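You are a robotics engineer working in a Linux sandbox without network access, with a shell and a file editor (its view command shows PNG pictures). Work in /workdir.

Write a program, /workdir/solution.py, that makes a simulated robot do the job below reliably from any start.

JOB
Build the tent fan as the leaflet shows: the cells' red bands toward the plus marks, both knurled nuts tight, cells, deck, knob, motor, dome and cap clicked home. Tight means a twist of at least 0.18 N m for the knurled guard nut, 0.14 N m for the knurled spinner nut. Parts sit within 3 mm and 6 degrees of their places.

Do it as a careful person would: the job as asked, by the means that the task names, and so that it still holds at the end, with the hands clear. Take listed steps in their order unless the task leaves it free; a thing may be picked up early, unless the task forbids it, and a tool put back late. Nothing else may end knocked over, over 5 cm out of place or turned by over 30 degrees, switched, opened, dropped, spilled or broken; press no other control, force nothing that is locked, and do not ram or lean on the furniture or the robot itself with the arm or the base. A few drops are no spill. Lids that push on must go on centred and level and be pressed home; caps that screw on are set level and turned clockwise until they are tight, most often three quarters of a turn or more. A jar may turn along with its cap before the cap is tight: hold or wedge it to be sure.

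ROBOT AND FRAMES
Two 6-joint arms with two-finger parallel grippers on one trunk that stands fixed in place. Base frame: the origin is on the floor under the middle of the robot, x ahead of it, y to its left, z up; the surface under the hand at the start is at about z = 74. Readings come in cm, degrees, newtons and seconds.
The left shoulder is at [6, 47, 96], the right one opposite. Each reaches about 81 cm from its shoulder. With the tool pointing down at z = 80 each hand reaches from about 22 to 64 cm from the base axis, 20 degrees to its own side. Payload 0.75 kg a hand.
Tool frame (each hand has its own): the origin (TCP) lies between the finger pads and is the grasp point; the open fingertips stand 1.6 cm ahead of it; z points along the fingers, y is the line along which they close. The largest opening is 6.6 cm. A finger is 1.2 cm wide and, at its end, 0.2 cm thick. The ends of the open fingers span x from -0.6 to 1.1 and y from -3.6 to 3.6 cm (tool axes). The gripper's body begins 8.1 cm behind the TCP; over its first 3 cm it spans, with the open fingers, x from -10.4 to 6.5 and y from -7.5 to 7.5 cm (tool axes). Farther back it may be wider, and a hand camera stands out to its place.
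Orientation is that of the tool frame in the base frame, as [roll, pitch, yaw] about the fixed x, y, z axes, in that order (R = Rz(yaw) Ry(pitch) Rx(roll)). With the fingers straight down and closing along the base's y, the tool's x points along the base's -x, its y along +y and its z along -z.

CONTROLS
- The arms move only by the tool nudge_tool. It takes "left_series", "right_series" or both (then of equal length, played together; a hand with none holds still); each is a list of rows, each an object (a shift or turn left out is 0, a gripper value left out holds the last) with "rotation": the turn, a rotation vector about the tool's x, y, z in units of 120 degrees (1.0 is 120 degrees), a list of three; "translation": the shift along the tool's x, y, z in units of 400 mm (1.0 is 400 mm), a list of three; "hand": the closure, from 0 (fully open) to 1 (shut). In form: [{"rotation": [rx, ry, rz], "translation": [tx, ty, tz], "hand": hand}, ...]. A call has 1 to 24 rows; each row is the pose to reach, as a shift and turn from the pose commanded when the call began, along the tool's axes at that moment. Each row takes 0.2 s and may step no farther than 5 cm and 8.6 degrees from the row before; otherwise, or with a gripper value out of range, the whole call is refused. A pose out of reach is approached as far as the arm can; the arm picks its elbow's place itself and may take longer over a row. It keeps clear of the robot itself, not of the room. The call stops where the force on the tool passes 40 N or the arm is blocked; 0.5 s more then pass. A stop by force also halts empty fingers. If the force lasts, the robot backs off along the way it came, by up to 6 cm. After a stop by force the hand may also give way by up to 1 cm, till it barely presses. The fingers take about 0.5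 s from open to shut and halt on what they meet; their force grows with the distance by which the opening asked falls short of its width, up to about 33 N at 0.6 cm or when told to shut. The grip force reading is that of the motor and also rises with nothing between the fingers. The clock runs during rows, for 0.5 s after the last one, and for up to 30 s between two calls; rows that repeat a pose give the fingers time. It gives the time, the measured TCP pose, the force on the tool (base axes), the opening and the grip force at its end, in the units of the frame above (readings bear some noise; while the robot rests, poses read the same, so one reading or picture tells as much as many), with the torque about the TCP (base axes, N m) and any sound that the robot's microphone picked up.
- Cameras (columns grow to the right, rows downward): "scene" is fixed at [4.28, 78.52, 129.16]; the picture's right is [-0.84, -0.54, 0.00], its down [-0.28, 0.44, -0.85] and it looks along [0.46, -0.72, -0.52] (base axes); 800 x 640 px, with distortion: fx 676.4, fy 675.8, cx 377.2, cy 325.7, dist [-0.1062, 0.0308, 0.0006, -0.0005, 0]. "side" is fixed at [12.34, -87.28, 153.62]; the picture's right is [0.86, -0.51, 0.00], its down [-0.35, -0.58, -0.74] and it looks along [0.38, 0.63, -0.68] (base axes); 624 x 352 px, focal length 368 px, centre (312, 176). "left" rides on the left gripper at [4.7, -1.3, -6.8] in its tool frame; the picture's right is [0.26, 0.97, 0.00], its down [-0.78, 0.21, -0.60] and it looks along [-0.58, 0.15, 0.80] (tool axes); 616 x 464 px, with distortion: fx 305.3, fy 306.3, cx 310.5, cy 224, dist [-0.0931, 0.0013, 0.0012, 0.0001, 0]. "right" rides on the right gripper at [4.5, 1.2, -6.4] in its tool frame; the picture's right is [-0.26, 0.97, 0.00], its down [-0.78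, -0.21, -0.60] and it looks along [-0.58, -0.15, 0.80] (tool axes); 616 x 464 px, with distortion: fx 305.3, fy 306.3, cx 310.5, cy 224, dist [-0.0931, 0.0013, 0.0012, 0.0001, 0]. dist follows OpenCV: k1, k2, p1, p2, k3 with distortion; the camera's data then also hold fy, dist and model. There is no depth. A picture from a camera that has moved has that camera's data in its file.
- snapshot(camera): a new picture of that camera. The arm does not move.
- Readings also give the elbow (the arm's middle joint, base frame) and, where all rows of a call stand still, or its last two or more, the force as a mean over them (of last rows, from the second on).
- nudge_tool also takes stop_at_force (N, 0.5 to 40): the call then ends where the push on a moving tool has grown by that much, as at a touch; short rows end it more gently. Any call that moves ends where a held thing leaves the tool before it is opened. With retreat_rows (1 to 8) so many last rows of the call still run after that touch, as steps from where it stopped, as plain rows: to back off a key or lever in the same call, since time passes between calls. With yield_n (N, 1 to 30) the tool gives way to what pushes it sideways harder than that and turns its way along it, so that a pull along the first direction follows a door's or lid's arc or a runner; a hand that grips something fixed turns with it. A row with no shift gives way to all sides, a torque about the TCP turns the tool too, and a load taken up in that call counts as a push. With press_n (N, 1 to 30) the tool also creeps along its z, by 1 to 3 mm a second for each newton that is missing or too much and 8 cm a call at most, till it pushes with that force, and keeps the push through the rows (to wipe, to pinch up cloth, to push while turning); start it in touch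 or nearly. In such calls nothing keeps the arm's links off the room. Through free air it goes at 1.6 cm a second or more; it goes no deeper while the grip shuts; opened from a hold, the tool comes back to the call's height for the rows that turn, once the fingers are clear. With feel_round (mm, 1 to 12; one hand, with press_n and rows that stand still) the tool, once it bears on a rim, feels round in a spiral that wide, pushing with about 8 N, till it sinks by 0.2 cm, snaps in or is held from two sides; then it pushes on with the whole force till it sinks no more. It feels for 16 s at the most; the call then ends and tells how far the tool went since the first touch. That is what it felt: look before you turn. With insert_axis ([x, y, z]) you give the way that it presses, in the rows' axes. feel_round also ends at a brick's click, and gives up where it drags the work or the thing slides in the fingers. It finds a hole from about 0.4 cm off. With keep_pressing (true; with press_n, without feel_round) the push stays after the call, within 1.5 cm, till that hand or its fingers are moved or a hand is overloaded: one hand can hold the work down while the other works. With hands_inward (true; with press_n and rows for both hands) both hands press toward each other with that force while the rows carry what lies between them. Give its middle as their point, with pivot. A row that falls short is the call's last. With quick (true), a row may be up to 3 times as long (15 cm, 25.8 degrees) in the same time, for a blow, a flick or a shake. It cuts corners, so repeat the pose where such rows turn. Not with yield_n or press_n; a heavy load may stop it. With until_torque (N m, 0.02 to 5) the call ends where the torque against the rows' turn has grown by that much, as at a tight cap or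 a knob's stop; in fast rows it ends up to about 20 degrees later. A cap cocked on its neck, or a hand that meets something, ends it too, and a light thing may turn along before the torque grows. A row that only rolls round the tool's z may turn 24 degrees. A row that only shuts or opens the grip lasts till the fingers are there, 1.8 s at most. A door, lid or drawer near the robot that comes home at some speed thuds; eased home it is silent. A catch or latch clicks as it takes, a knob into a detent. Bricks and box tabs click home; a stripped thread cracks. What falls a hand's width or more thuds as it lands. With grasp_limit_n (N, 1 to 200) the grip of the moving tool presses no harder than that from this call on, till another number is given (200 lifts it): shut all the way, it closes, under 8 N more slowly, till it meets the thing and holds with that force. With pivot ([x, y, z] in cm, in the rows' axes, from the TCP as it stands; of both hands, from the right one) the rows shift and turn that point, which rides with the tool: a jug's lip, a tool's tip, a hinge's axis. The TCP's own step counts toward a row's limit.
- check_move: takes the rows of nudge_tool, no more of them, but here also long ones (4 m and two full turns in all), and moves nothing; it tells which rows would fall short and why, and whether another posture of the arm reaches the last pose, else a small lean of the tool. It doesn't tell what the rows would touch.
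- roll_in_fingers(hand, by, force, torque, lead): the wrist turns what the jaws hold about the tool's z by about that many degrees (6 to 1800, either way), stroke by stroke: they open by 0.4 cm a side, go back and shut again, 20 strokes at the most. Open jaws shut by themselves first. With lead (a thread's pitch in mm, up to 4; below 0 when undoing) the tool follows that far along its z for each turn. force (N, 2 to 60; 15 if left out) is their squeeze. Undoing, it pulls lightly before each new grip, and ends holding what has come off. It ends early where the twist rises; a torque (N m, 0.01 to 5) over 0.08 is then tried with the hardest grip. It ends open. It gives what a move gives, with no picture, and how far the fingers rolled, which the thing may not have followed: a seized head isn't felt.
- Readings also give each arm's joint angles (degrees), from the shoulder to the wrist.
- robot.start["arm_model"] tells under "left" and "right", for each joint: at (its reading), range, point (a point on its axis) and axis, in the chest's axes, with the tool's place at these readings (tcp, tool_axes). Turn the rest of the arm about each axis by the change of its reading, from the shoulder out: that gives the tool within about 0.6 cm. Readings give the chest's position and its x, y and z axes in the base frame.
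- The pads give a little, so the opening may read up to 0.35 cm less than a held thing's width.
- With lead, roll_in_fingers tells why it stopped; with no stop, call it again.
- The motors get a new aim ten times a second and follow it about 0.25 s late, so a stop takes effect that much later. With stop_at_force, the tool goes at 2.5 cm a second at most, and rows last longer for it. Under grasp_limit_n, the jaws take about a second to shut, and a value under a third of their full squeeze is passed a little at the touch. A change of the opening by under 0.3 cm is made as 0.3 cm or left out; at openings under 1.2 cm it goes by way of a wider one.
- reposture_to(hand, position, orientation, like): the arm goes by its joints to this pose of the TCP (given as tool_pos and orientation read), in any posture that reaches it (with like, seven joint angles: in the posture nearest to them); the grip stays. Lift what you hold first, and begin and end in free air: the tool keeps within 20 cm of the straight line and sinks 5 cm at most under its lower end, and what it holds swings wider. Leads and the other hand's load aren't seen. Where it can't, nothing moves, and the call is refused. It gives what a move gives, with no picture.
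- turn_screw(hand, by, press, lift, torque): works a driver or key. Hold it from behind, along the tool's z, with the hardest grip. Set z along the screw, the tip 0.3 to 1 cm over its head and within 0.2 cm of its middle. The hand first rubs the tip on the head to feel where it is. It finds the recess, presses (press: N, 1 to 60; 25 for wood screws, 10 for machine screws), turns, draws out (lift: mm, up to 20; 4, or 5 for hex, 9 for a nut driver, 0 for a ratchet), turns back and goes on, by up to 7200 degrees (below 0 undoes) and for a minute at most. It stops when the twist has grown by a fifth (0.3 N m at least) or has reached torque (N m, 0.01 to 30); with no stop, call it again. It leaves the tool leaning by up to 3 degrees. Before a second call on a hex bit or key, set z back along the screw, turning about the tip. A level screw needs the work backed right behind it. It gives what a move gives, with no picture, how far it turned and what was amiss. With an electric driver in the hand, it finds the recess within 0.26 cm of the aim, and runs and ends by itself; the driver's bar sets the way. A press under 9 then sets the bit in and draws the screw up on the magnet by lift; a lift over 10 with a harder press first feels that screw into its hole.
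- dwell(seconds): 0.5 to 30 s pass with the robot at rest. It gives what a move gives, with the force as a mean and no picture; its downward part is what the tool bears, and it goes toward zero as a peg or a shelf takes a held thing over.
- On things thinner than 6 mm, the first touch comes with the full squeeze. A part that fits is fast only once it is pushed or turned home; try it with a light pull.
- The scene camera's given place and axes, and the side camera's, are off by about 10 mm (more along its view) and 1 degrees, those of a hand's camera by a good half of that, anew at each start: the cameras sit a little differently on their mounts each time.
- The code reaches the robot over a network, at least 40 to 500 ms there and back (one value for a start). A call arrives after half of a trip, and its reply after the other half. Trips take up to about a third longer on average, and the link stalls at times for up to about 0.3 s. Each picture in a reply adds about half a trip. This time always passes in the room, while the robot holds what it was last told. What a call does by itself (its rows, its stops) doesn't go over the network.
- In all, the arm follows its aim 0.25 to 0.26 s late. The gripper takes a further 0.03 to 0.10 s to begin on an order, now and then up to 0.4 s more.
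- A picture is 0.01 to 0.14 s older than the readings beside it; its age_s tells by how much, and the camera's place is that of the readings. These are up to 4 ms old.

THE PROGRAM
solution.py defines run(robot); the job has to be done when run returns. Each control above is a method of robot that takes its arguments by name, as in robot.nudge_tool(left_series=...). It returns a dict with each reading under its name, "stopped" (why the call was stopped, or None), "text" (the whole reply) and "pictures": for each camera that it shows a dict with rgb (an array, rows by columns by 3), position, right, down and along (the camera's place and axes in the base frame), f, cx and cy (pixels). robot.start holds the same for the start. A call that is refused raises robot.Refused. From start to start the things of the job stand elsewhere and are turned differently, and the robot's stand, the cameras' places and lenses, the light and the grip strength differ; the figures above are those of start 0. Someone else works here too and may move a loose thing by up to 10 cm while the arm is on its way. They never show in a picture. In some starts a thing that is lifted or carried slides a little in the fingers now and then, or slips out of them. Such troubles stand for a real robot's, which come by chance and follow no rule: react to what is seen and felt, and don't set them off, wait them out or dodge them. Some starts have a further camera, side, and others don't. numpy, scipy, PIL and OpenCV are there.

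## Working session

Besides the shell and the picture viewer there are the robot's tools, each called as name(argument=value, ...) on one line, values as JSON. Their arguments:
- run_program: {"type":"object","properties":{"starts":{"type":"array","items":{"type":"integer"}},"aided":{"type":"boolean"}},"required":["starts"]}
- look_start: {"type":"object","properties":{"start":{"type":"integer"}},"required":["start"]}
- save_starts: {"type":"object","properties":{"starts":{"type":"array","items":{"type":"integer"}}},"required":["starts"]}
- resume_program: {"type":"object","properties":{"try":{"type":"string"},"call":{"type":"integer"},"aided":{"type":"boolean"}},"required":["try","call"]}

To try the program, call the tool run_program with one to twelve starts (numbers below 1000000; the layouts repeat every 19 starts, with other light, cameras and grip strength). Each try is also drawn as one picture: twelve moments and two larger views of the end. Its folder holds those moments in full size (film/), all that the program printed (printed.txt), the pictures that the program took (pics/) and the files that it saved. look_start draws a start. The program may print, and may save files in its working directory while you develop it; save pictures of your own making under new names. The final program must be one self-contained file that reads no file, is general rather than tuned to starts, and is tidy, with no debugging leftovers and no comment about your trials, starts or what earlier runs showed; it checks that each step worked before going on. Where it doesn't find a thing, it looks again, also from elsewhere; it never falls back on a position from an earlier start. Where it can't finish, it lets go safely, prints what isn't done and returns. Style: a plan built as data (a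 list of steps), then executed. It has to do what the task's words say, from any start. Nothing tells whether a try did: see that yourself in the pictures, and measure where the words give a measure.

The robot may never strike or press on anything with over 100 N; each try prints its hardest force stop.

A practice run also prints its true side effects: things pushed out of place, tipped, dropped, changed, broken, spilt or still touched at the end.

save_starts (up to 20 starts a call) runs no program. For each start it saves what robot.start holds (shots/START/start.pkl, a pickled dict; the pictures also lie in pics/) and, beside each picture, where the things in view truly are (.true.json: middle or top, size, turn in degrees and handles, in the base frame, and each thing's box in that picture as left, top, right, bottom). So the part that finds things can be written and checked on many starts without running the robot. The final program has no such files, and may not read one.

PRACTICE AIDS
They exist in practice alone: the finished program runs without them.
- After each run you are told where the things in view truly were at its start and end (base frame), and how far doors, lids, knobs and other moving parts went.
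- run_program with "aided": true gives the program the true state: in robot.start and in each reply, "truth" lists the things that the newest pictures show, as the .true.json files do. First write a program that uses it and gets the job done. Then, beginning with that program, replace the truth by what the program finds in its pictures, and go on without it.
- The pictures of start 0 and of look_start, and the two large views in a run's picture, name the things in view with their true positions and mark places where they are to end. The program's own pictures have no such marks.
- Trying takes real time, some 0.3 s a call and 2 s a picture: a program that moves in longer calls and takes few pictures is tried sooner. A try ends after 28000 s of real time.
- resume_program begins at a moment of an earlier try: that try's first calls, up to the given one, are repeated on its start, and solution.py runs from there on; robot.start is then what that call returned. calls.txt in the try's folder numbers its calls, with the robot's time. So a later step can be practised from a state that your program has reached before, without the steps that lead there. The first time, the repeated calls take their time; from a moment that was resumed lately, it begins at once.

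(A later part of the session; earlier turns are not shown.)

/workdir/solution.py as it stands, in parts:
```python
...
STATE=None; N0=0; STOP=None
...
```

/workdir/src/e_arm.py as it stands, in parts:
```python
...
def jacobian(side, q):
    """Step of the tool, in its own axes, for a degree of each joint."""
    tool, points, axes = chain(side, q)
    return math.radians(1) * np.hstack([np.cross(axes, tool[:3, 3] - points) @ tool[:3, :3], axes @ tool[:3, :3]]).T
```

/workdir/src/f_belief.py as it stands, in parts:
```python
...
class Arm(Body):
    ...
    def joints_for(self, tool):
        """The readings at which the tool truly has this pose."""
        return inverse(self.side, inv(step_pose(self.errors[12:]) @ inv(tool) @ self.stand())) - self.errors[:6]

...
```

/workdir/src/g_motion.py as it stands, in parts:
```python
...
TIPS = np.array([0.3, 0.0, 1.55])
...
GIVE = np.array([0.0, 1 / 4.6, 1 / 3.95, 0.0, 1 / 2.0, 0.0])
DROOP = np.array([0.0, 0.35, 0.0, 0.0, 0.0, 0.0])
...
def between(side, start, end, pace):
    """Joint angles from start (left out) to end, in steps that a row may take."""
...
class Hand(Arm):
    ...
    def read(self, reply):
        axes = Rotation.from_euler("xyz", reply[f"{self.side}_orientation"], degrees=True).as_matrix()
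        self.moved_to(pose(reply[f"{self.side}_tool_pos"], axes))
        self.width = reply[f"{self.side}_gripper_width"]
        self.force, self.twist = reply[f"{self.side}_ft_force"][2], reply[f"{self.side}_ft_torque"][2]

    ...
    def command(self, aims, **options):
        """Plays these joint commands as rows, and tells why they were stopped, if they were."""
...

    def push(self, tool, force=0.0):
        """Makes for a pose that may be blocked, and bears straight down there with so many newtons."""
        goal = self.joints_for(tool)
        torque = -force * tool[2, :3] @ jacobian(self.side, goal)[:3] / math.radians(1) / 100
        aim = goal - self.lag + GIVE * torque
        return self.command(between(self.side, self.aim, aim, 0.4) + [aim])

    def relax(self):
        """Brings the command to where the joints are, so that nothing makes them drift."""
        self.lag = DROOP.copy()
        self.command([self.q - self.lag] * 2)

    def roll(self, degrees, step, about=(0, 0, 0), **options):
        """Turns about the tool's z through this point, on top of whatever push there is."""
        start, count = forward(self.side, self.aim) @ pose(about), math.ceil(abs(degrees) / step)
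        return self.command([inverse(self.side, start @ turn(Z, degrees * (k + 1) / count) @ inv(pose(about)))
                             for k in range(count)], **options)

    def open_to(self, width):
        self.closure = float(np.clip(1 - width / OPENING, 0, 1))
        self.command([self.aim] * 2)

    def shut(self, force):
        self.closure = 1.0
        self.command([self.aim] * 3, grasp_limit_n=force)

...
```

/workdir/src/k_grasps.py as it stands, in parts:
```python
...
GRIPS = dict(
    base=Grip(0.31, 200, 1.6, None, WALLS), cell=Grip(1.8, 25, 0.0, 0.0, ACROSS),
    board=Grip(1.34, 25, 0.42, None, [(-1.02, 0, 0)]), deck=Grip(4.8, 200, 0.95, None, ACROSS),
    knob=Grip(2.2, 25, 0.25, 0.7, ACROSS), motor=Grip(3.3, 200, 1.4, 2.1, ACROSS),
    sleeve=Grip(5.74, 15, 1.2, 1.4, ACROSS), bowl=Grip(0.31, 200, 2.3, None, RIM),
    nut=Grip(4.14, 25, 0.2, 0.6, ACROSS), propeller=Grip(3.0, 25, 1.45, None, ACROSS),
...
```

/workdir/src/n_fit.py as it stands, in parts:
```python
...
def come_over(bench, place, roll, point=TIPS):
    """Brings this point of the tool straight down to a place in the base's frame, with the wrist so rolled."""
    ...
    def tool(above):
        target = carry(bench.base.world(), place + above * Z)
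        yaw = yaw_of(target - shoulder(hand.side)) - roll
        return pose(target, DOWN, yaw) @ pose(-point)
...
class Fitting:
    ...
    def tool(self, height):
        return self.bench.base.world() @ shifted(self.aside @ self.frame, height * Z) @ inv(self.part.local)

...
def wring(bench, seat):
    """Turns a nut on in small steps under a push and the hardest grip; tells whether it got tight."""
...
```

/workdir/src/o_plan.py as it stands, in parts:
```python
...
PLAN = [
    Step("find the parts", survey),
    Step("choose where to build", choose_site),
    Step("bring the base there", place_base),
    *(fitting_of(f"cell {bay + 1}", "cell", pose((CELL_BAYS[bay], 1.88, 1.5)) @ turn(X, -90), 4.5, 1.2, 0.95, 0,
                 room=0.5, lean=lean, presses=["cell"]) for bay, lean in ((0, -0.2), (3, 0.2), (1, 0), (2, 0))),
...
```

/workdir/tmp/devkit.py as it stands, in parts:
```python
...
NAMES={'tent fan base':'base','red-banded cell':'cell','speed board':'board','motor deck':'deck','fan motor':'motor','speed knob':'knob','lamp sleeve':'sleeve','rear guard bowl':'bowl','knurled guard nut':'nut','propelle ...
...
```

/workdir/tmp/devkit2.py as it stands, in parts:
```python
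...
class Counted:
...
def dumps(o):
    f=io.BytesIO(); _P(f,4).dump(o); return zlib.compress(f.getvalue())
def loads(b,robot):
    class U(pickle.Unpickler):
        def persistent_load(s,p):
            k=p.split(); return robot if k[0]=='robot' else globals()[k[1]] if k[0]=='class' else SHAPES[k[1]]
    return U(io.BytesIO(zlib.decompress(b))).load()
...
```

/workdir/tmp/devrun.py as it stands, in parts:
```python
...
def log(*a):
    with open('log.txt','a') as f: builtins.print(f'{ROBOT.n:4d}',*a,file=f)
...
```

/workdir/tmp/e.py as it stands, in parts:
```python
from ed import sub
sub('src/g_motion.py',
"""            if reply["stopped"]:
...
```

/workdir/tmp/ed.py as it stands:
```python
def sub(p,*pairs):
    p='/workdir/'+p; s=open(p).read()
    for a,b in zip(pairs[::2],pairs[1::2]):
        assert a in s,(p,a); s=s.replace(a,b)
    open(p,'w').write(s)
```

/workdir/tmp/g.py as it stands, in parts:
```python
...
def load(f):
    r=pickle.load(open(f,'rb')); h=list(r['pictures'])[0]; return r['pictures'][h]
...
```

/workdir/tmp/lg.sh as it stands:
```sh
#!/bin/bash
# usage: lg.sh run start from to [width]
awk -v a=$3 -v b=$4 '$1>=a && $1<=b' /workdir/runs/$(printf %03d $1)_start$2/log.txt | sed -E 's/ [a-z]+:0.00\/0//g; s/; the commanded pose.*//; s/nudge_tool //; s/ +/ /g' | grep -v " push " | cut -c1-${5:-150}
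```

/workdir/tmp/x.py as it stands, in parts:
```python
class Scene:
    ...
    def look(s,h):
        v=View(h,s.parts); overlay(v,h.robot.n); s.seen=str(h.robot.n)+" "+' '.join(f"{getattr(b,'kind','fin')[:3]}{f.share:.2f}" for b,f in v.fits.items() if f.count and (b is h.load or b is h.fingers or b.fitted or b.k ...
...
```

```bash
cd /workdir && tmp/lg.sh 45 32 781 900 130 | head -120
```

```text
 781 see l fin:0.84/275 deck:0.92/164 bowl:0.88/355 moto:0.84/68 nut:0.75/110 knob:0.87/40 
 781 ===== 14 tighten the guard nut 1221 s
 786 see l fin:0.83/296 deck:0.86/141 bowl:0.86/377 moto:0.77/81 slee:0.90/17 nut:0.74/107 knob:0.85/47 
 788 see l fin:0.81/289 deck:0.89/137 bowl:0.85/312 moto:0.72/103 slee:0.90/22 nut:0.63/123 knob:0.73/51 
 791 come_over [ 0.06 0.04 -0.07] q6 151
 792 shut 12 w 4.03
 794 roll 300 q6 -147 T 0.06 F -5.0 w 4.03 
 796 roll -300 q6 152 T -0.02 F -0.9 w 5.21 
 797 see l fin:0.80/278 deck:0.14/132 bowl:0.77/278 moto:0.71/112 slee:0.90/26 nut:0.56/148 knob:0.05/38 board!2.2 cell!2.7 cell!1
 798 shut 12 w 4.03
 800 roll 300 q6 -147 T 0.03 F 0.8 w 4.03 
 802 roll -300 q6 151 T 0.02 F -1.2 w 5.21 
 803 see l fin:0.79/274 deck:0.13/111 bowl:0.77/290 moto:0.73/118 slee:0.90/27 nut:0.53/148 knob:0.05/35 board!2.3 cell!2.5 cell!1
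 804 shut 12 w 4.03
 806 ## heard: pop
 806 roll 300 q6 -147 T 0.0 F 0.1 w 4.03 
 808 roll -300 q6 152 T 0.03 F -0.7 w 5.21 
 809 see l fin:0.77/279 deck:0.09/144 bowl:0.12/253 moto:0.67/123 slee:0.59/25 nut:0.50/147 knob:0.19/42 board!2.2 cell!2.6 cell!1
 809 TROUBLE tighten the guard nut the base is not where it was
 809 recover 
 812 locate base
 815 see l fin:0.83/280 deck:0.15/105 bowl:0.88/501 moto:0.89/35 nut:0.89/68 knob:0.36/8 board!2.3 cell!2.5 cell!1.5 cell!1.3 knob
 819 see l fin:0.80/288 deck:0.13/167 bowl:0.81/381 moto:0.72/93 slee:0.83/20 nut:0.71/110 knob:0.15/28 board!2.0 cell!2.4 cell!1.
 821 see l fin:0.79/285 deck:0.12/168 bowl:0.79/333 moto:0.72/103 slee:0.87/37 nut:0.66/125 knob:0.21/33 board!2.2 cell!2.6 cell!1
 824 come_over [-0.07 -0.06 0.01] q6 152
 825 shut 12 w 4.03
 827 roll 300 q6 -148 T 0.09 F -0.7 w 4.03 
 829 roll -300 q6 152 T 0.03 F -0.9 w 5.21 
 830 see l fin:0.77/274 deck:0.10/142 bowl:0.13/251 moto:0.75/119 slee:0.61/41 nut:0.52/150 knob:0.12/46 board!2.6 cell!3.0 cell!2
 830 TROUBLE tighten the guard nut the base is not where it was
 830 recover 
 833 locate base
 836 see l fin:0.84/283 deck:0.13/124 bowl:0.89/495 moto:0.88/38 nut:0.87/67 knob:0.12/14 board!2.6 cell!3.0 cell!2.0 cell!1.6 kno
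 840 see l fin:0.81/295 deck:0.12/150 bowl:0.81/398 moto:0.77/80 slee:0.87/31 nut:0.71/120 knob:0.04/26 board!2.5 cell!2.9 cell!1.
 842 see l fin:0.78/288 deck:0.13/118 bowl:0.80/335 moto:0.74/96 slee:0.85/43 nut:0.67/129 knob:0.05/30 board!2.4 cell!2.8 cell!1.
 845 come_over [ 0.01 -0. -0. ] q6 151
 846 shut 12 w 4.03
 848 ## stopped in row 8 (left hand): the torque grew by the amount asked
 848 roll 300 q6 43 T -0.06 F 5.7 w 4.03 stopped in row 8 (left hand): the torque grew by the amount asked
 849 settle nut [-0.06 -0.07 0.44] tilt 0.5
 851 see l fin:0.86/297 deck:0.12/114 bowl:0.83/362 moto:0.78/80 slee:0.91/13 nut:0.70/127 knob:0.07/42 board!2.4 cell!2.9 cell!1.
 853 see l fin:0.80/281 deck:0.15/110 bowl:0.81/308 moto:0.77/105 slee:0.91/20 nut:0.57/141 knob:0.09/29 board!2.4 cell!2.8 cell!1
 856 come_over [0.01 0.07 0.01] q6 21
 858 roll 2 q6 19 T 0.03 F -1.4 w 5.21 
 859 roll 2 q6 18 T 0.05 F -0.7 w 5.21 
 860 roll 2 q6 15 T 0.03 F -2.1 w 5.21 
 861 shut 200 w 3.96
 871 roll 4 q6 12 T 0.03 F 10.8 w 3.96 
 872 roll 4 q6 8 T 0.02 F 11.0 w 3.96 
 873 roll 4 q6 4 T 0.04 F 11.0 w 3.96 
 874 roll 4 q6 -0 T 0.05 F 9.9 w 3.96 
 875 roll 4 q6 -4 T 0.01 F 10.2 w 3.96 
 876 roll 4 q6 -8 T 0.07 F 8.6 w 3.96 
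 877 roll 4 q6 -12 T 0.07 F 11.9 w 3.96 
 878 roll 4 q6 -16 T 0.05 F 11.5 w 3.96 
 892 see l fin:0.81/293 deck:0.15/142 bowl:0.80/399 moto:0.74/78 slee:0.86/37 nut:0.77/121 knob:0.24/28 board!2.3 cell!2.7 cell!1.
 894 see l fin:0.80/285 deck:0.13/137 bowl:0.77/335 moto:0.71/95 slee:0.89/30 nut:0.68/133 knob:0.12/36 board!2.3 cell!2.7 cell!1.
 897 come_over [ 0.03 -0.2 -0.13] q6 152
 898 shut 12 w 4.12
 900 ## heard: snap
 900 roll 300 q6 -148 T 0.03 F -5.5 w 4.12 
```

```bash
cd /workdir && awk '$1>=781 && $1<=830' runs/045_start32/detail.txt | sed -E 's/ +/ /g' | cut -c1-190
```

```text
782 1188.1 l tips [49.91 43.99 85.38] q [ 3.52 24.79 92.78 1.75 63.96 1.75] F [0.7, 0.1, -4.3] T [0.0, -0.19, 0.03] w 5.28
783 1192.9 l tips [49.8 43.68 85.96] q [ 3.44 23.46 93.71 2.13 64.63 129.7 ] F [6.2, -0.1, -1.6] T [0.01, 0.06, 0.0] w 5.28
784 1194.5 l tips [49.85 43.79 86.02] q [ 3.45 23.25 93.91 2.05 64.49 151.65] F [7.6, -0.7, -1.6] T [-0.03, 0.2, -0.02] w 5.28
785 1195.9 l tips [50.22 44.17 84.17] q [ 3.13 24.97 95.05 1.57 60.83 151.56] F [0.8, -0.5, 3.2] T [-0.05, 0.16, 0.01] w 5.28
787 1197.9 l tips [49.84 44.08 82. ] q [ 3.09 26.31 97.57 2.02 56.8 151.27] F [1.3, 0.2, 2.0] T [0.02, 0.15, -0.04] w 5.28
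789 1199.8 l tips [49.87 44.03 81.56] q [ 3.09 26.68 97.94 2.21 55.8 151.23] F [1.2, -0.3, 1.3] T [0.03, 0.16, -0.04] w 5.28
790 1200.8 l tips [49.92 43.98 81.39] q [ 3.17 26.86 98.02 2.17 55.39 151.22] F [0.1, -0.3, 3.1] T [0.06, 0.22, -0.03] w 5.28
791 1201.7 l tips [50. 43.97 80.94] q [ 3.14 27.41 98.08 2.24 54.69 151.23] F [0.5, -1.3, 2.8] T [0.03, 0.19, 0.03] w 5.28
792 1204.7 l tips [49.99 43.93 80.88] q [ 3.28 27.53 98. 2.02 54.78 151.5 ] F [-2.2, -0.1, 2.0] T [-0.09, -0.05, 0.0] w 4.03
793 1205.9 l tips [49.99 43.93 80.89] q [ 3.43 27.51 98.04 1.64 54.7 151.88] F [-0.3, -0.1, -0.2] T [-0.25, -0.04, 0.06] w 4.03
794 1211.9 l tips [49.93 44.29 80.88] q [ 3.36 27.56 97.96 1.66 54.91 -147.49] F [-1.7, -0.3, -5.0] T [0.0, 0.1, 0.06] w 4.03
795 1213.3 l tips [49.94 44.28 80.88] q [ 3.4 27.53 98.02 1.59 54.81 -148.11] F [-1.1, 0.7, -0.7] T [0.04, 0.0, 0.06] w 5.21
796 1216.9 l tips [49.9 43.93 80.88] q [ 3.41 27.53 98.02 1.69 54.84 151.52] F [-1.8, 0.6, -0.9] T [0.01, -0.06, -0.02] w 5.21
798 1219.9 l tips [49.95 43.95 80.86] q [ 3.4 27.53 98.02 1.69 54.84 151.62] F [-1.4, 0.0, 0.9] T [-0.02, 0.04, 0.01] w 4.03
799 1221.1 l tips [49.96 43.95 80.86] q [ 3.51 27.53 98.02 1.42 54.83 151.89] F [-0.7, -0.5, -0.4] T [-0.24, -0.03, -0.02] w 4.03
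800 1225.9 l tips [49.86 44.38 80.85] q [ 3.34 27.54 98.07 1.45 54.93 -147.49] F [-1.3, 0.6, 0.8] T [-0.1, 0.19, 0.03] w 4.03
801 1227.1 l tips [49.86 44.38 80.85] q [ 3.3 27.52 98.11 1.55 54.88 -148.29] F [-1.9, 0.2, -0.5] T [0.0, -0.03, -0.02] w 5.21
802 1230.7 l tips [49.91 43.98 80.86] q [ 3.38 27.54 98.05 1.58 54.76 151.26] F [0.6, 0.1, -1.2] T [0.0, 0.05, 0.02] w 5.21
804 1233.9 l tips [50.02 43.89 80.88] q [ 3.52 27.51 98.09 1.09 54.64 151.99] F [0.1, 0.4, 0.8] T [0.06, -0.21, -0.02] w 4.03
805 1235.1 l tips [50.04 43.89 80.88] q [ 3.64 27.52 98.07 0.82 54.64 152.26] F [0.0, -0.5, 0.0] T [-0.26, 0.02, 0.0] w 4.03
806 1242.3 l tips [49.95 44.4 80.98] q [ 3.63 27.39 98.08 0.61 54.93 -147.22] F [-1.0, 0.5, 0.1] T [0.03, 0.05, 0.0] w 4.03
807 1243.6 l tips [49.98 44.39 80.98] q [ 3.65 27.37 98.1 0.54 54.84 -147.46] F [0.8, 0.4, -0.2] T [-0.01, 0.17, 0.04] w 5.21
808 1247.2 l tips [49.98 43.98 80.97] q [ 3.7 27.42 98.01 0.71 54.76 152.19] F [-1.5, 0.1, -0.7] T [0.0, -0.13, 0.03] w 5.21
810 1249.4 l tips [50.01 43.97 80.89] q [ 3.77 27.34 98.14 0.22 54.62 152.74] F [0.5, 0.8, -1.4] T [-0.08, -0.1, 0.02] w 5.21
811 1251.0 l tips [50.1 44. 85.47] q [ 3.85 22.7 95.87 0.11 61.03 152.8 ] F [0.2, -0.1, -3.2] T [-0.01, -0.15, 0.0] w 5.21
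812 1252.1 r tips [ 25.51 -46.93 100.42] q [ -1.46 -31.21 126.72 0.99 83.58 1.03] F [-1.6, 0.2, -1.3] T [-0.06, 0.12, 0.0] w 5.28
813 1253.6 l tips [50.22 44.04 85.64] q [ 3.81 22.81 95.32 0.06 61.56 152.68] F [0.8, 0.2, -3.7] T [-0.06, -0.17, 0.02] w 6.6
814 1255.8 l tips [48.63 42.81 91.38] q [ 5.33 3.03 116.68 0.35 36.6 155.03] F [5.9, -0.2, -1.2] T [0.0, 0.18, 0.01] w 6.6
816 1258.8 l tips [48.7 42.7 91.36] q [ 5.46 3.01 116.78 0.09 36.44 155.18] F [3.8, 0.0, -1.9] T [-0.03, -0.02, 0.02] w 5.18
817 1261.0 l tips [49.98 43.91 85.92] q [ 3.41 23.01 94.43 1.57 63.55 151.4 ] F [-5.5, 0.3, 0.1] T [0.06, -0.18, -0.02] w 5.18
818 1262.1 l tips [50.01 43.9 84.07] q [ 3.21 24.92 95.25 2.07 61.12 151.5 ] F [0.9, 0.2, 2.7] T [0.08, 0.19, -0.05] w 5.18
820 1264.1 l tips [49.94 44.08 81.97] q [ 3.09 26.72 96.87 1.79 57.43 151.82] F [0.5, 1.0, 2.2] T [-0.03, 0.15, 0.02] w 5.18
822 1266.0 l tips [49.8 44.09 81.62] q [ 3.1 26.78 97.54 1.76 56.56 151.82] F [0.5, 0.6, 2.4] T [-0.02, 0.2, 0.01] w 5.18
823 1267.0 l tips [49.74 44.08 81.25] q [ 3.09 27.29 97.5 1.81 56.45 151.78] F [-1.7, 0.1, 1.6] T [-0.04, 0.2, 0.02] w 5.18
824 1268.0 l tips [49.77 44.09 81.03] q [ 3.08 27.57 97.51 1.81 56.15 151.76] F [-2.4, -0.5, 2.4] T [0.01, 0.16, 0.04] w 5.18
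825 1270.2 l tips [49.91 44.09 80.93] q [ 3.11 27.6 97.69 1.72 55.46 151.62] F [-2.9, -0.6, 0.7] T [-0.03, -0.16, 0.05] w 4.03
826 1271.3 l tips [49.95 44.07 80.93] q [ 3.15 27.6 97.71 1.68 55.3 151.69] F [0.9, -0.1, 0.1] T [-0.04, 0.29, 0.02] w 4.03
827 1276.1 l tips [49.97 44.4 80.93] q [ 3.2 27.62 97.71 1.61 55.24 -147.82] F [-0.3, 0.2, -0.7] T [-0.04, 0.27, 0.09] w 4.03
828 1277.5 l tips [50.03 44.39 80.93] q [ 3.26 27.62 97.72 1.48 55.09 -148.38] F [-0.6, -0.2, -1.8] T [0.0, 0.2, -0.01] w 5.21
829 1281.0 l tips [50.02 44.12 80.95] q [ 3.28 27.61 97.71 1.3 55.02 151.52] F [3.6, -0.7, -0.9] T [-0.06, 0.2, 0.03] w 5.21
```

```bash
cd /workdir && tmp/lg.sh 45 27 967 1030 130 | head -70;  awk '$1>=975 && $1<=996' runs/045_start27/detail.txt | sed -E 's/ +/ /g' | cut -c1-190
```

```text
 967 see l fin:0.65/295 deck:0.91/42 bowl:0.80/189 prop:0.76/420 nut:0.32/16 spin:0.83/77 
 967 ===== 17 tighten the spinner nut 1821 s
 972 see l fin:0.57/295 deck:0.75/23 bowl:0.75/171 prop:0.72/416 nut:0.39/20 spin:0.77/93 knob:0.76/7 
 974 see l fin:0.60/271 deck:0.91/35 bowl:0.78/151 prop:0.69/423 nut:0.28/21 spin:0.71/107 
 977 come_over [-0.01 -0.05 0.04] q6 149
 978 shut 12 w 2.81
 980 roll 300 q6 -150 T -0.02 F -1.4 w 2.81 
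 982 roll -300 q6 150 T 0.0 F -1.6 w 3.61 
 983 see l fin:0.57/289 deck:0.76/31 bowl:0.67/143 prop:0.69/412 nut:0.43/25 spin:0.65/114 
 984 shut 12 w 2.81
 986 ## heard: pop
 986 roll 300 q6 -150 T 0.08 F 3.6 w 2.52 
 988 roll -300 q6 150 T -0.01 F 0.0 w 3.61 
 989 see l fin:0.59/281 deck:0.84/36 bowl:0.73/154 prop:0.65/403 nut:0.35/20 spin:0.63/114 
 990 shut 12 w 2.52
 992 roll 300 q6 -150 T -0.01 F 1.2 w 0.0 
 994 roll -300 q6 150 T 0.0 F 0.4 w 3.69 
 995 see l fin:0.53/280 deck:0.46/34 bowl:0.14/163 prop:0.15/410 nut:0.19/25 spin:0.10/110 spinner!1.8
 995 TROUBLE tighten the spinner nut the base is not where it was
 995 recover 
 998 locate base
1001 see l fin:0.64/280 deck:0.40/47 bowl:0.62/287 prop:0.70/403 nut:0.49/12 spin:0.87/38 
1003 see l fin:0.64/286 deck:0.82/34 bowl:0.81/280 prop:0.77/229 spin:0.90/19 
1007 see l fin:0.65/293 deck:0.83/29 bowl:0.76/186 prop:0.61/405 nut:0.37/14 spin:0.76/90 knob:0.77/15 
1009 see l fin:0.63/288 deck:0.92/29 bowl:0.74/161 prop:0.54/382 nut:0.29/16 spin:0.67/109 
1012 come_over [ 0.03 -0.01 -0.01] q6 149
1013 shut 12 w 2.81
1015 roll 300 q6 -151 T 0.01 F -1.3 w 2.81 
1017 roll -300 q6 149 T 0.0 F -2.3 w 3.72 
1018 see l fin:0.52/290 deck:0.50/29 bowl:0.55/156 prop:0.65/392 nut:0.29/15 spin:0.62/117 
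1020 see l fin:0.61/293 deck:0.38/26 bowl:0.68/179 prop:0.71/426 nut:0.30/19 spin:0.76/89 
1022 see l fin:0.61/275 deck:0.68/27 bowl:0.79/153 prop:0.68/420 nut:0.29/14 spin:0.71/110 
1025 come_over [-0. -0.02 0.02] q6 150
1026 shut 12 w 2.86
1028 roll 300 q6 -149 T -0.03 F 0.5 w 2.81 
1030 roll -300 q6 150 T 0.03 F 0.2 w 3.61 
975 1299.2 l tips [48.06 54.16 85.65] q [ -8.8 21.19 98.96 -1.11 60.09 149.35] F [1.4, 0.7, 1.7] T [0.03, 0.18, -0.04] w 3.67
976 1300.0 l tips [48.12 54.13 85.28] q [ -8.75 21.65 99.03 -1.11 59.56 149.41] F [0.5, 1.3, 2.5] T [0.06, 0.16, -0.01] w 3.67
977 1300.8 l tips [48.06 54.11 85.06] q [ -8.77 21.7 99.44 -1.06 59.02 149.37] F [0.9, 0.8, 3.6] T [0.0, 0.18, -0.02] w 3.67
978 1302.5 l tips [48.03 54.2 85.04] q [ -8.89 21.69 99.49 -1.06 58.98 149.66] F [-2.3, -0.2, 2.8] T [0.0, -0.22, 0.03] w 2.81
979 1303.5 l tips [48. 54.19 85.04] q [ -8.85 21.71 99.47 -1.12 59.07 149.72] F [-3.9, -0.3, -1.0] T [0.09, -0.2, -0.02] w 2.81
980 1308.1 l tips [48.08 54.27 85.12] q [ -8.58 21.74 99.23 -1.2 59.04 -150.06] F [2.3, 0.2, -1.4] T [0.06, -0.02, -0.02] w 2.81
981 1309.3 l tips [48.08 54.29 85.12] q [ -8.63 21.8 99.14 -1.14 59.15 -150.24] F [2.8, -0.1, -1.5] T [0.04, -0.11, 0.0] w 3.61
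982 1312.7 l tips [48.02 53.99 85.1 ] q [ -8.62 21.72 99.32 -1.28 59.24 149.63] F [0.4, 0.0, -1.6] T [0.02, -0.05, 0.0] w 3.61
984 1315.3 l tips [48.1 54.19 85.09] q [ -8.76 21.7 99.3 -1.32 59.14 149.92] F [-0.7, -0.4, 0.4] T [-0.01, -0.16, 0.0] w 2.81
985 1316.2 l tips [48.1 54.19 85.09] q [ -8.76 21.7 99.3 -1.32 59.14 149.92] F [0.9, 0.7, 0.0] T [0.02, -0.16, -0.03] w 2.81
986 1322.9 l tips [48.08 54.21 85.3 ] q [ -8.39 21.68 98.92 -1.44 59.66 -149.56] F [-2.7, -0.7, 3.6] T [0.07, -0.14, 0.08] w 2.52
987 1324.1 l tips [48.08 54.2 85.3 ] q [ -8.43 21.65 98.96 -1.34 59.58 -149.85] F [-0.9, -0.3, -0.6] T [0.05, -0.1, 0.02] w 3.61
988 1327.7 l tips [48.14 53.98 85.31] q [ -8.54 21.66 98.95 -1.37 59.62 149.75] F [-2.1, -1.3, 0.0] T [0.05, -0.12, -0.01] w 3.61
990 1334.2 l tips [48.14 54.09 85.2 ] q [ -8.64 21.66 98.98 -1.37 59.6 149.85] F [-2.0, 1.1, 1.8] T [-0.01, 0.05, 0.06] w 2.52
991 1335.7 l tips [48.14 54.09 85.22] q [ -8.64 21.64 98.97 -1.37 59.63 149.85] F [-2.6, 0.4, -1.2] T [0.07, -0.24, 0.01] w 2.52
992 1341.0 l tips [48.14 54.4 85.72] q [ -8.6 21.15 98.81 -1.56 59.89 -149.91] F [-3.9, 0.4, 1.2] T [0.04, -0.17, -0.01] w 0.0
993 1342.2 l tips [48.07 54.6 85.74] q [ -8.74 21.17 98.75 -1.86 60.08 -149.9 ] F [-5.5, 0.2, 0.9] T [0.06, -0.05, -0.06] w 3.67
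994 1345.6 l tips [48.2 53.95 85.79] q [ -8.38 21.07 98.84 -1.64 59.94 149.54] F [-1.8, -0.7, 0.4] T [-0.02, 0.02, 0.0] w 3.69
996 1347.4 l tips [48.19 53.94 85.86] q [ -8.36 21.11 98.61 -1.66 60.35 149.86] F [-4.2, -0.5, -1.3] T [0.05, -0.17, -0.02] w 3.69
```

```bash
cd /workdir && cat tmp/drift.py; ./py tmp/drift.py 45 | cut -c1-200 | head -60
```

```text
# drift of the tool's axis point during strokes
from dev import *
use(globals(),'abcde'); import re
for d in sorted(glob.glob(f'/workdir/runs/{int(sys.argv[1]):03d}_start*')):
    D={}
    for l in open(d+'/detail.txt'):
        m=re.match(r'(\d+) \S+ (\w) tips .* q \[(.*?)\]',l); D[int(m[1])]=(dict(l='left',r='right')[m[2]],np.array(m[3].split(),float))
    L=open(d+'/log.txt').read(); out=[]
    for m in re.finditer(r'(\d+) +shut 12.*\n(?:.*(?:##|push).*\n)* *(\d+) +roll 300 .* w (\S+)',L):
        a,b=(carry(forward(*D[int(k)]),1.55*Z) for k in m.groups()[:2]); r=unit((a-shoulder(D[int(m[1])][0]))*(1,1,0)); v=b-a
        out.append((v@r,v@np.cross(Z,r),v[2]))
    if out: out=np.array(out); print(d[-7:],D[int(m[1])][0],len(out),'mean',out.mean(0),'min',out.min(0),'max',out.max(0))
start19 left 17 mean [-0.01  0.03  0.05] min [-0.15 -0.19 -0.02] max [0.21 0.27 0.19]
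start23 left 17 mean [-0.03  0.03  0.  ] min [-0.14 -0.37 -0.06] max [0.1  0.22 0.23]
start24 right 16 mean [0.02 0.02 0.03] min [-0.16 -0.33 -0.02] max [0.19 0.15 0.11]
start26 right 16 mean [-0.05  0.07  0.  ] min [-0.16 -0.3  -0.06] max [0.1  0.24 0.08]
start27 left 32 mean [ 0.01 -0.02  0.05] min [-0.1  -0.23 -0.02] max [0.14 0.08 0.46]
start29 left 16 mean [-0.   -0.06  0.02] min [-0.36 -0.52 -0.07] max [0.15 0.1  0.54]
start30 left 16 mean [-0.04 -0.05  0.01] min [-0.26 -0.34 -0.06] max [0.09 0.13 0.38]
start32 left 18 mean [-0.02  0.02  0.03] min [-0.19 -0.13 -0.05] max [0.11 0.2  0.18]
start34 left 16 mean [-0.03  0.03  0.01] min [-0.33 -0.19 -0.05] max [0.14 0.18 0.3 ]
start35 left 17 mean [-0.    0.02  0.03] min [-0.09 -0.28 -0.03] max [0.16 0.18 0.35]
start40 right 19 mean [0.02 0.02 0.04] min [-0.08 -0.16 -0.06] max [0.17 0.26 0.41]
```

```bash
cd /workdir && cat > tmp/wid.py <<'E'
import re,glob,sys
for d in sorted(glob.glob(f'/workdir/runs/{int(sys.argv[1]):03d}_start*')):
    D={}
    for l in open(d+'/detail.txt'):
        m=re.match(r'(\d+) \S+ (\w) tips \[(.*?)\]',l); D[int(m[1])]=float(m[3].split()[2])
    L=open(d+'/log.txt').read()
    for name in ('14 tighten','17 tighten'):
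        if name not in L: continue
        part=L.split(name)[1].split('=====')[0]
        print(d[-7:],name[:2],' '.join(f"{m[3]}@{D[int(m[1])]-74-(6.66 if name[1]=='4' else 10.75):.2f}{'H' if m[2]=='200' else ''}" for m in re.finditer(r'(\d+) +shut (\d+) w (\S+)',part)),'pops',part.count('pop'))
E
./py tmp/wid.py 45
```

```text
start19 14 4.13@0.19 4.11@0.24 4.03@0.29 4.02@0.37 4.02@0.30 4.02@0.27 4.03@0.31 4.03@0.21 4.06@0.26H pops 0
start19 17 2.54@0.11 2.46@0.08 2.5@0.12 2.53@0.13 2.82@0.01 2.5@0.35 2.51@0.22 2.54@0.17 2.46@0.34 2.48@0.28H pops 2
start23 14 4.09@0.18 4.09@0.20 4.06@0.25 4.12@0.37 4.09@0.37 4.12@0.37 4.12@0.40 4.12@0.18 4.09@0.13 4.09@0.22H pops 0
start23 17 2.52@0.34 2.55@0.34 2.52@0.40 2.44@0.43 2.52@0.49 2.55@0.50 2.52@0.52 2.44@0.55 2.41@0.18H pops 1
start24 14 4.01@0.21 4.01@0.23 4.03@0.29 4.03@0.33 4.03@0.19 4.06@0.23 4.06@0.22 4.13@0.21 4.08@0.24H pops 0
start24 17 2.52@0.20 2.42@0.15 2.52@0.19 2.52@0.25 2.54@0.34 2.47@0.31 2.5@0.20 2.5@0.18 2.47@0.32H pops 2
start26 14 4.14@0.29 4.12@0.36 4.08@0.28 4.04@0.30 4.02@0.29 4.0@0.37 4.0@0.27 4.04@0.20 4.06@0.20H pops 1
start26 17 2.46@0.32 2.44@0.24 2.53@0.28 2.5@0.35 2.43@0.27 2.48@0.31 2.43@0.32 2.33@0.34 2.48@0.25H pops 0
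start27 14 4.0@0.55 4.06@0.52 4.03@0.53 4.08@0.57 4.03@0.54 4.03@0.55 4.03@0.53 4.03@0.53 4.03@0.51H pops 0
start27 17 2.81@0.29 2.81@0.34 2.52@0.45 2.81@0.17 2.86@0.05 2.91@0.25 2.91@0.38 2.91@0.25 2.91@0.26 2.81@0.29 2.91@0.16 2.94@0.17 2.81@0.14 2.89@0.15 2.91@0.20 2.91@0.24 2.81@0.25 2.89@0.22 2.94@0.21 2.86@0.21 2.81@0.23 2.91@0.31 2.91@0.29 2.89@0.28 pops 1
start29 14 4.08@0.29 4.08@0.26 4.08@0.22 4.11@0.17 4.11@0.12 4.01@0.11H 4.11@0.24 4.05@0.32 4.05@0.35 4.05@0.22H pops 1
start29 17 2.45@0.17 2.52@0.18 2.52@0.22 2.52@0.20 2.41@0.22 2.48@0.20 2.52@0.17 2.52@0.19 2.45@0.16H pops 0
start30 14 4.01@0.20 4.01@0.39 4.01@0.41 4.05@0.16 4.09@0.18 4.09@0.25H 4.01@0.26 4.01@0.30 4.01@0.32 4.07@0.20H pops 2
start30 17 2.5@0.28 2.52@0.23 2.52@0.23 2.44@0.23 2.48@0.20 2.52@0.23 2.54@0.23 2.5@0.24 2.44@0.27H pops 1
start32 14 4.03@0.22 4.03@0.20 4.03@0.22 4.03@0.27 4.03@0.30 3.96@0.35H 4.12@0.21 4.12@0.26 4.12@0.21 4.12@0.31 4.12@0.22 3.99@0.29H pops 2
start32 17 2.44@0.20 2.51@0.27 2.54@0.32 2.57@0.22 2.44@0.29 2.51@0.25 2.54@0.40 2.54@0.24 2.48@0.23H pops 0
start34 14 4.05@0.16 4.01@0.23 4.01@0.19 4.01@0.17 4.01@0.16 4.01@0.18 4.01@0.11 4.01@0.11 4.0@0.23H pops 1
start34 17 2.48@0.31 2.48@0.24 2.52@0.28 2.48@0.32 2.52@0.19 2.5@0.33 2.53@0.36 2.62@0.17 pops 1
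start35 14 4.14@0.07 4.14@0.08 4.11@0.11 4.11@0.11 4.0@0.09 4.0@0.26 4.0@0.25 4.0@0.20 4.0@0.29H pops 0
start35 17 2.44@0.04 2.48@0.06 2.48@0.19H 2.52@0.20 2.52@0.18 2.52@0.19 2.44@0.16 2.52@0.35 2.55@0.37 2.55@0.20 2.48@0.15H pops 3
start40 14 4.04@0.25 4.01@0.27 4.01@0.41 4.01@0.46 4.01@0.29 4.01@0.41 4.05@0.44 4.07@0.22 4.08@0.23H pops 1
start40 17 2.5@0.40 2.43@0.32 2.5@0.13 2.81@0.06 2.81@0.01 2.81@-0.06 2.51@0.19 2.54@0.28 2.48@0.25 2.45@0.25 2.53@0.28 2.48@0.22H pops 1
```

```bash
cd /workdir && cat tmp/ed.py; cat tmp/devkit.py | head -60; ls runs/045_start32 | grep state; ls runs/045_start27 | grep state; ./py - <<'E'
import json,glob
f=sorted(glob.glob('/workdir/shots/*/pics/*.true.json'))
print(len(f))
if f: print(json.dumps(json.load(open(f[0])))[:900])
E
```

```text
def sub(p,*pairs):
    p='/workdir/'+p; s=open(p).read()
    for a,b in zip(pairs[::2],pairs[1::2]):
        assert a in s,(p,a); s=s.replace(a,b)
    open(p,'w').write(s)


# ---- dev only
import pickle, time
np.set_printoptions(precision=2, suppress=True, linewidth=170)
NAMES={'tent fan base':'base','red-banded cell':'cell','speed board':'board','motor deck':'deck','fan motor':'motor','speed knob':'knob','lamp sleeve':'sleeve','rear guard bowl':'bowl','knurled guard nut':'nut','propeller':'propeller','knurled spinner nut':'spinner','domed guard':'dome','hub cap':'cap'}
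def truepose(n,t):
    c=t['centre']
    if n=='cell': return pose(c,yaw=t['yaw'])@turn(X,-90)
    if n=='motor': return pose((c[0],c[1],75.65),yaw=t['yaw'])@turn(Y,90)@pose((0,0,-4.15))
    return pose((c[0],c[1],74),yaw=t['yaw'])
def deg6(s): return s*[1,1,1,57.3,57.3,57.3]
state_0000_0.bin
state_0018_1.bin
state_0018_2.bin
state_0047_3.bin
state_0091_4.bin
state_0137_5.bin
state_0201_6.bin
state_0263_7.bin
state_0348_8.bin
state_0492_9.bin
state_0554_10.bin
state_0633_11.bin
state_0669_12.bin
state_0718_13.bin
state_0781_14.bin
state_0964_15.bin
state_1056_16.bin
state_1117_17.bin
state_1377_18.bin
state_1439_19.bin
state_1525_20.bin
state_0000_0.bin
state_0018_1.bin
state_0018_2.bin
state_0071_3.bin
state_0126_4.bin
state_0185_5.bin
state_0225_6.bin
state_0269_7.bin
state_0305_8.bin
state_0373_9.bin
state_0419_10.bin
state_0534_11.bin
state_0578_12.bin
state_0645_13.bin
state_0707_14.bin
state_0833_15.bin
state_0906_16.bin
state_0967_17.bin
76
{"time_s": 0.0, "things": [{"name": "tent fan base", "centre": [48.9, -5.3, 75.5], "size": [13.0, 13.0, 3.0], "yaw": 173.0, "tilt": 0, "foot_top_z": [74.0, 77.0], "box": [81, 87, 205, 221]}, {"name": "speed board", "centre": [31.8, -26.1, 75.6], "size": [8.0, 2.6, 3.2], "yaw": 35.0, "tilt": 0, "foot_top_z": [74.0, 77.2], "box": [-27, -31, 25, 40]}, {"name": "lamp sleeve", "centre": [32.1, 27.3, 75.4], "size": [5.8, 5.7, 2.9], "yaw": -17.0, "tilt": 0, "foot_top_z": [74.0, 76.9], "box": [411, 56, 474, 117]}, {"name": "rear guard bowl", "centre": [67.5, 27.8, 75.9], "size": [15.1, 15.1, 3.8], "yaw": -94.0, "tilt": 0, "foot_top_z": [74.0, 77.8], "box": [305, 267, 395, 337]}, {"name": "propeller", "centre": [58.6, -38.3, 75.2], "size": [13.1, 12.8, 2.4], "yaw": 93.0, "tilt": 0, "foot_top_z": [74.0, 76.4]}, {"name": "red-banded cell",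 "centre": [40.0, 46.0, 74.9], "size": [1.8, 6.5, 1.8], "yaw
```

```bash
cd /workdir && cp -r src tmp/src_045 && cat > tmp/e1.py <<'E'
from ed import sub
sub('src/g_motion.py',
'''    def push(self, tool, force=0.0):
        """Makes for a pose that may be blocked, and bears straight down there with so many newtons."""
        goal = self.joints_for(tool)
        torque = -force * tool[2, :3] @ jacobian(self.side, goal)[:3] / math.radians(1) / 100
        aim = goal - self.lag + GIVE * torque
        return self.command(between(self.side, self.aim, aim, 0.4) + [aim])

    def relax(self):
        """Brings the command to where the joints are, so that nothing makes them drift."""
        self.lag = DROOP.copy()
        self.command([self.q - self.lag] * 2)
''','''    def aim_for(self, tool, force):
        """The command with which the tool bears straight down at this pose with so many newtons."""
        goal = self.joints_for(tool)
        torque = -force * tool[2, :3] @ jacobian(self.side, goal)[:3] / math.radians(1) / 100
        return goal - self.lag + GIVE * torque

    def push(self, tool, force=0.0):
        """Makes for a pose that may be blocked, and bears down there."""
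        aim = self.aim_for(tool, force)
        return self.command(between(self.side, self.aim, aim, 0.4) + [aim])

    def relax(self, force=0.0):
        """Brings the command to where the joints are, so that nothing but this push makes them drift."""
        self.lag = DROOP.copy()
        self.command([self.aim_for(self.local, force)] * 2)
''')
E
(cd tmp && ../py e1.py) ; cat > tmp/x3.py <<'E'
def run(robot):
    global ROBOT
    ROBOT=robot=Counted(robot,N0); B,i=loads(base64.b64decode(STATE),robot); h=B.builder; seat=PLAN[i].arguments[0]
    width=GRIPS[seat.kind].width; h.open_to(width+seat.room); point=TIPS*Z
    def tr():
        B.look(h); T={NAMES.get(t['name']):t for t in ROBOT.last['truth']}
        return ' '.join(f"{k} {T[k]['centre']} y{T[k]['yaw']} t{T[k]['tilt']}" for k in ('deck','bowl',seat.kind) if k in T)
    globals()['see_work']=lambda b:b.look(b.builder)
    for k in range(10):
        come_over(B,seat.frame[:3,3]+0.5*Z,-150,point); h.shut(12); z0=h.local[2,3]; f0=h.force
        h.relax(8); f1=h.force
        s=h.roll(300,15,until_torque=0.12); f2=h.force; z1=h.local[2,3]; w=h.width
        h.relax(); h.open_to(width+seat.room)
        if not s: h.roll(-300,23)
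        log('X',k,'F',f0,f1,f2,'dz %.2f %.2f'%(z1-z0,h.local[2,3]-z0),'w',w,bool(s),tr(),dict(B.sounds))
        if s: break
    log('X wring',wring(B,seat),tr())
E
./py build.py tmp/x3.py runs/045_start32/state_0781_14.bin
```

```text
(no output)
```

resume_program(try="045_start32", call=781, aided=true)

```text
start 32: the program ran to its end; ended at 1414 s after 145 calls; force stops 0; side effects: none; picture: runs/046_start32/film.png
truly, at the start (base frame, cm): tent fan base middle [54.4, -6.0, 75.5], turned 177.0 degrees; speed board middle [37.3, -5.7, 75.6], turned 114.0 degrees; lamp sleeve middle [46.7, 31.3, 75.4], turned 134.0 degrees; rear guard bowl middle [62.8, 29.4, 75.9], turned -70.0 degrees; propeller middle [54.0, -30.2, 75.2], turned 159.0 degrees; red-banded cell middle [59.2, 9.4, 74.9], turned 30.0 degrees; red-banded cell middle [35.4, 19.4, 74.9], turned -6.0 degrees; red-banded cell middle [33.0, 30.2, 74.9], turned 3.0 degrees; red-banded cell middle [42.0, -15.1, 74.9], turned 141.0 degrees; motor deck middle [47.3, 11.4, 74.9], turned -88.0 degrees; speed knob middle [39.4, -23.2, 74.7], turned 17.0 degrees; fan motor middle [32.9, 39.8, 75.6], turned 95.0 degrees; knurled guard nut middle [32.9, -26.0, 74.6], turned 81.0 degrees; knurled spinner nut middle [40.8, -44.8, 74.8], turned 80.0 degrees; domed guard middle [64.4, -51.2, 76.1], turned -46.0 degrees; hub cap middle [47.8, -47.1, 74.7], turned -27.0 degrees
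truly, at the end (base frame, cm): tent fan base middle [48.8, 43.9, 75.5], turned -50.0 degrees; speed board middle [46.3, 40.2, 76.8], turned -49.0 degrees; lamp sleeve middle [48.9, 43.9, 78.8], turned -171.0 degrees; rear guard bowl middle [48.8, 44.0, 82.3], turned -139.0 degrees; propeller middle [54.0, -30.2, 75.2], turned 159.0 degrees; red-banded cell middle [49.4, 46.2, 75.5], turned -51.0 degrees; red-banded cell middle [53.0, 41.9, 75.5], turned -50.0 degrees; red-banded cell middle [47.6, 48.4, 75.6], turned -51.0 degrees; red-banded cell middle [51.2, 44.1, 75.5], turned -50.0 degrees; motor deck middle [48.8, 43.9, 77.5], turned -51.0 degrees; speed knob middle [48.3, 38.0, 78.2], turned 96.0 degrees; fan motor middle [48.8, 43.9, 81.5], turned -139.0 degrees; knurled guard nut middle [48.8, 43.9, 81.3], turned 148.0 degrees; knurled spinner nut middle [40.8, -44.8, 74.8], turned 80.0 degrees; domed guard middle [64.4, -51.2, 76.1], turned -46.0 degrees; hub cap middle [47.8, -47.1, 74.7], turned -27.0 degrees
```

```bash
cd /workdir && grep " X " runs/046_start32/log.txt | cut -c1-250; tmp/lg.sh 46 32 890 930 130
```

```text
 798 X 0 F 6.6 7.6 0.1 dz -0.08 -0.06 w 4.03 False deck [49.3, 43.9, 77.5] y-49.0 t0 bowl [49.4, 43.9, 82.3] y-30.0 t0 nut [49.3, 43.9, 81.8] y-137.0 t0 {'snap': 7}
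 812 X 1 F 2.1 6.9 2.5 dz -0.14 -0.12 w 4.03 False deck [49.3, 43.9, 77.5] y-49.0 t0 bowl [49.4, 43.9, 82.3] y-30.0 t0 nut [49.3, 43.9, 81.7] y-76.0 t0 {'snap': 7}
 826 X 2 F 1.7 4.5 2.3 dz -0.11 -0.09 w 4.03 False deck [49.3, 43.9, 77.5] y-48.0 t0 bowl [49.4, 43.9, 82.3] y-30.0 t0 nut [49.3, 43.9, 81.6] y-16.0 t0 {'snap': 7}
 840 X 3 F 3.7 3.1 1.9 dz -0.14 -0.05 w 4.03 False deck [49.2, 43.9, 77.5] y-48.0 t0 bowl [49.3, 43.9, 82.3] y-30.0 t0 nut [49.2, 43.9, 81.6] y45.0 t0 {'snap': 7}
 854 X 4 F 1.2 3.5 4.7 dz -0.17 -0.11 w 4.03 False deck [49.2, 43.9, 77.5] y-48.0 t0 bowl [49.1, 44.0, 82.4] y-136.0 t1 nut [49.2, 43.9, 81.6] y109.0 t0 {'snap': 7, 'pop': 1}
 868 X 5 F 2.5 5.1 1.3 dz -0.10 -0.10 w 4.03 False deck [49.2, 43.9, 77.5] y-48.0 t0 bowl [49.2, 44.0, 82.4] y-140.0 t0 nut [49.2, 43.9, 81.5] y167.0 t0 {'snap': 7, 'pop': 1}
 882 X 6 F 6.0 6.4 3.5 dz -0.02 -0.02 w 4.06 False deck [49.2, 43.9, 77.5] y-48.0 t0 bowl [49.2, 44.0, 82.4] y-140.0 t0 nut [49.2, 43.9, 81.4] y-134.0 t0 {'snap': 7, 'pop': 1}
 895 X 7 F 1.9 1.4 0.5 dz 0.04 0.03 w 4.16 True deck [48.9, 43.9, 77.5] y-51.0 t0 bowl [48.9, 44.0, 82.4] y-139.0 t0 nut [48.9, 43.9, 81.4] y165.0 t0 {'snap': 7, 'pop': 1}
 926 X wring True deck [48.8, 43.9, 77.5] y-51.0 t0 bowl [48.8, 44.0, 82.3] y-139.0 t0 nut [48.8, 43.9, 81.3] y148.0 t0
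 890 shut 12 w 4.06
 892 ## stopped in row 7 (left hand): the torque grew by the amount asked
 892 roll 300 q6 78 T -0.22 F 0.5 w 4.16 stopped in row 7 (left hand): the torque grew by the amount asked
 895 see l fin:0.83/277 deck:0.78/154 bowl:0.87/282 moto:0.70/120 slee:0.79/44 nut:0.53/146 
 895 X 7 F 1.9 1.4 0.5 dz 0.04 0.03 w 4.16 True deck [48.9, 43.9, 77.5] y-51.0 t0 bowl [48.9, 44.0, 82.4] y-139.0 t0 nut [48.9, 43
 898 see l fin:0.82/298 deck:0.85/128 bowl:0.88/378 moto:0.76/79 slee:0.91/15 nut:0.66/126 knob:0.84/46 
 900 see l fin:0.84/287 deck:0.92/131 bowl:0.85/310 moto:0.72/108 slee:0.82/20 nut:0.53/137 knob:0.82/59 
 903 come_over [-0.11 -0.03 0.07] q6 21
 905 roll 2 q6 19 T 0.07 F -1.7 w 5.21 
 906 roll 2 q6 17 T 0.02 F -0.1 w 5.21 
 907 roll 2 q6 15 T 0.0 F 0.3 w 5.21 
 908 shut 200 w 4.09
 914 ## heard: snap
 916 roll 4 q6 14 T 0.28 F 9.3 w 4.06 
 917 roll 4 q6 9 T 0.17 F 6.7 w 4.03 
 918 roll 4 q6 5 T 0.19 F 7.3 w 4.03 
 919 roll 4 q6 1 T 0.28 F 5.8 w 4.03 
 920 roll 4 q6 -3 T 0.21 F 6.3 w 3.99 
 921 roll 4 q6 -6 T 0.31 F 5.9 w 3.99 
 922 roll 4 q6 -10 T 0.38 F 5.7 w 3.99 
 926 see l fin:0.81/281 deck:0.87/165 bowl:0.84/271 moto:0.75/118 slee:0.69/20 nut:0.36/155 knob:0.66/27 
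 926 X wring True deck [48.8, 43.9, 77.5] y-51.0 t0 bowl [48.8, 44.0, 82.3] y-139.0 t0 nut [48.8, 43.9, 81.3] y148.0 t0
```

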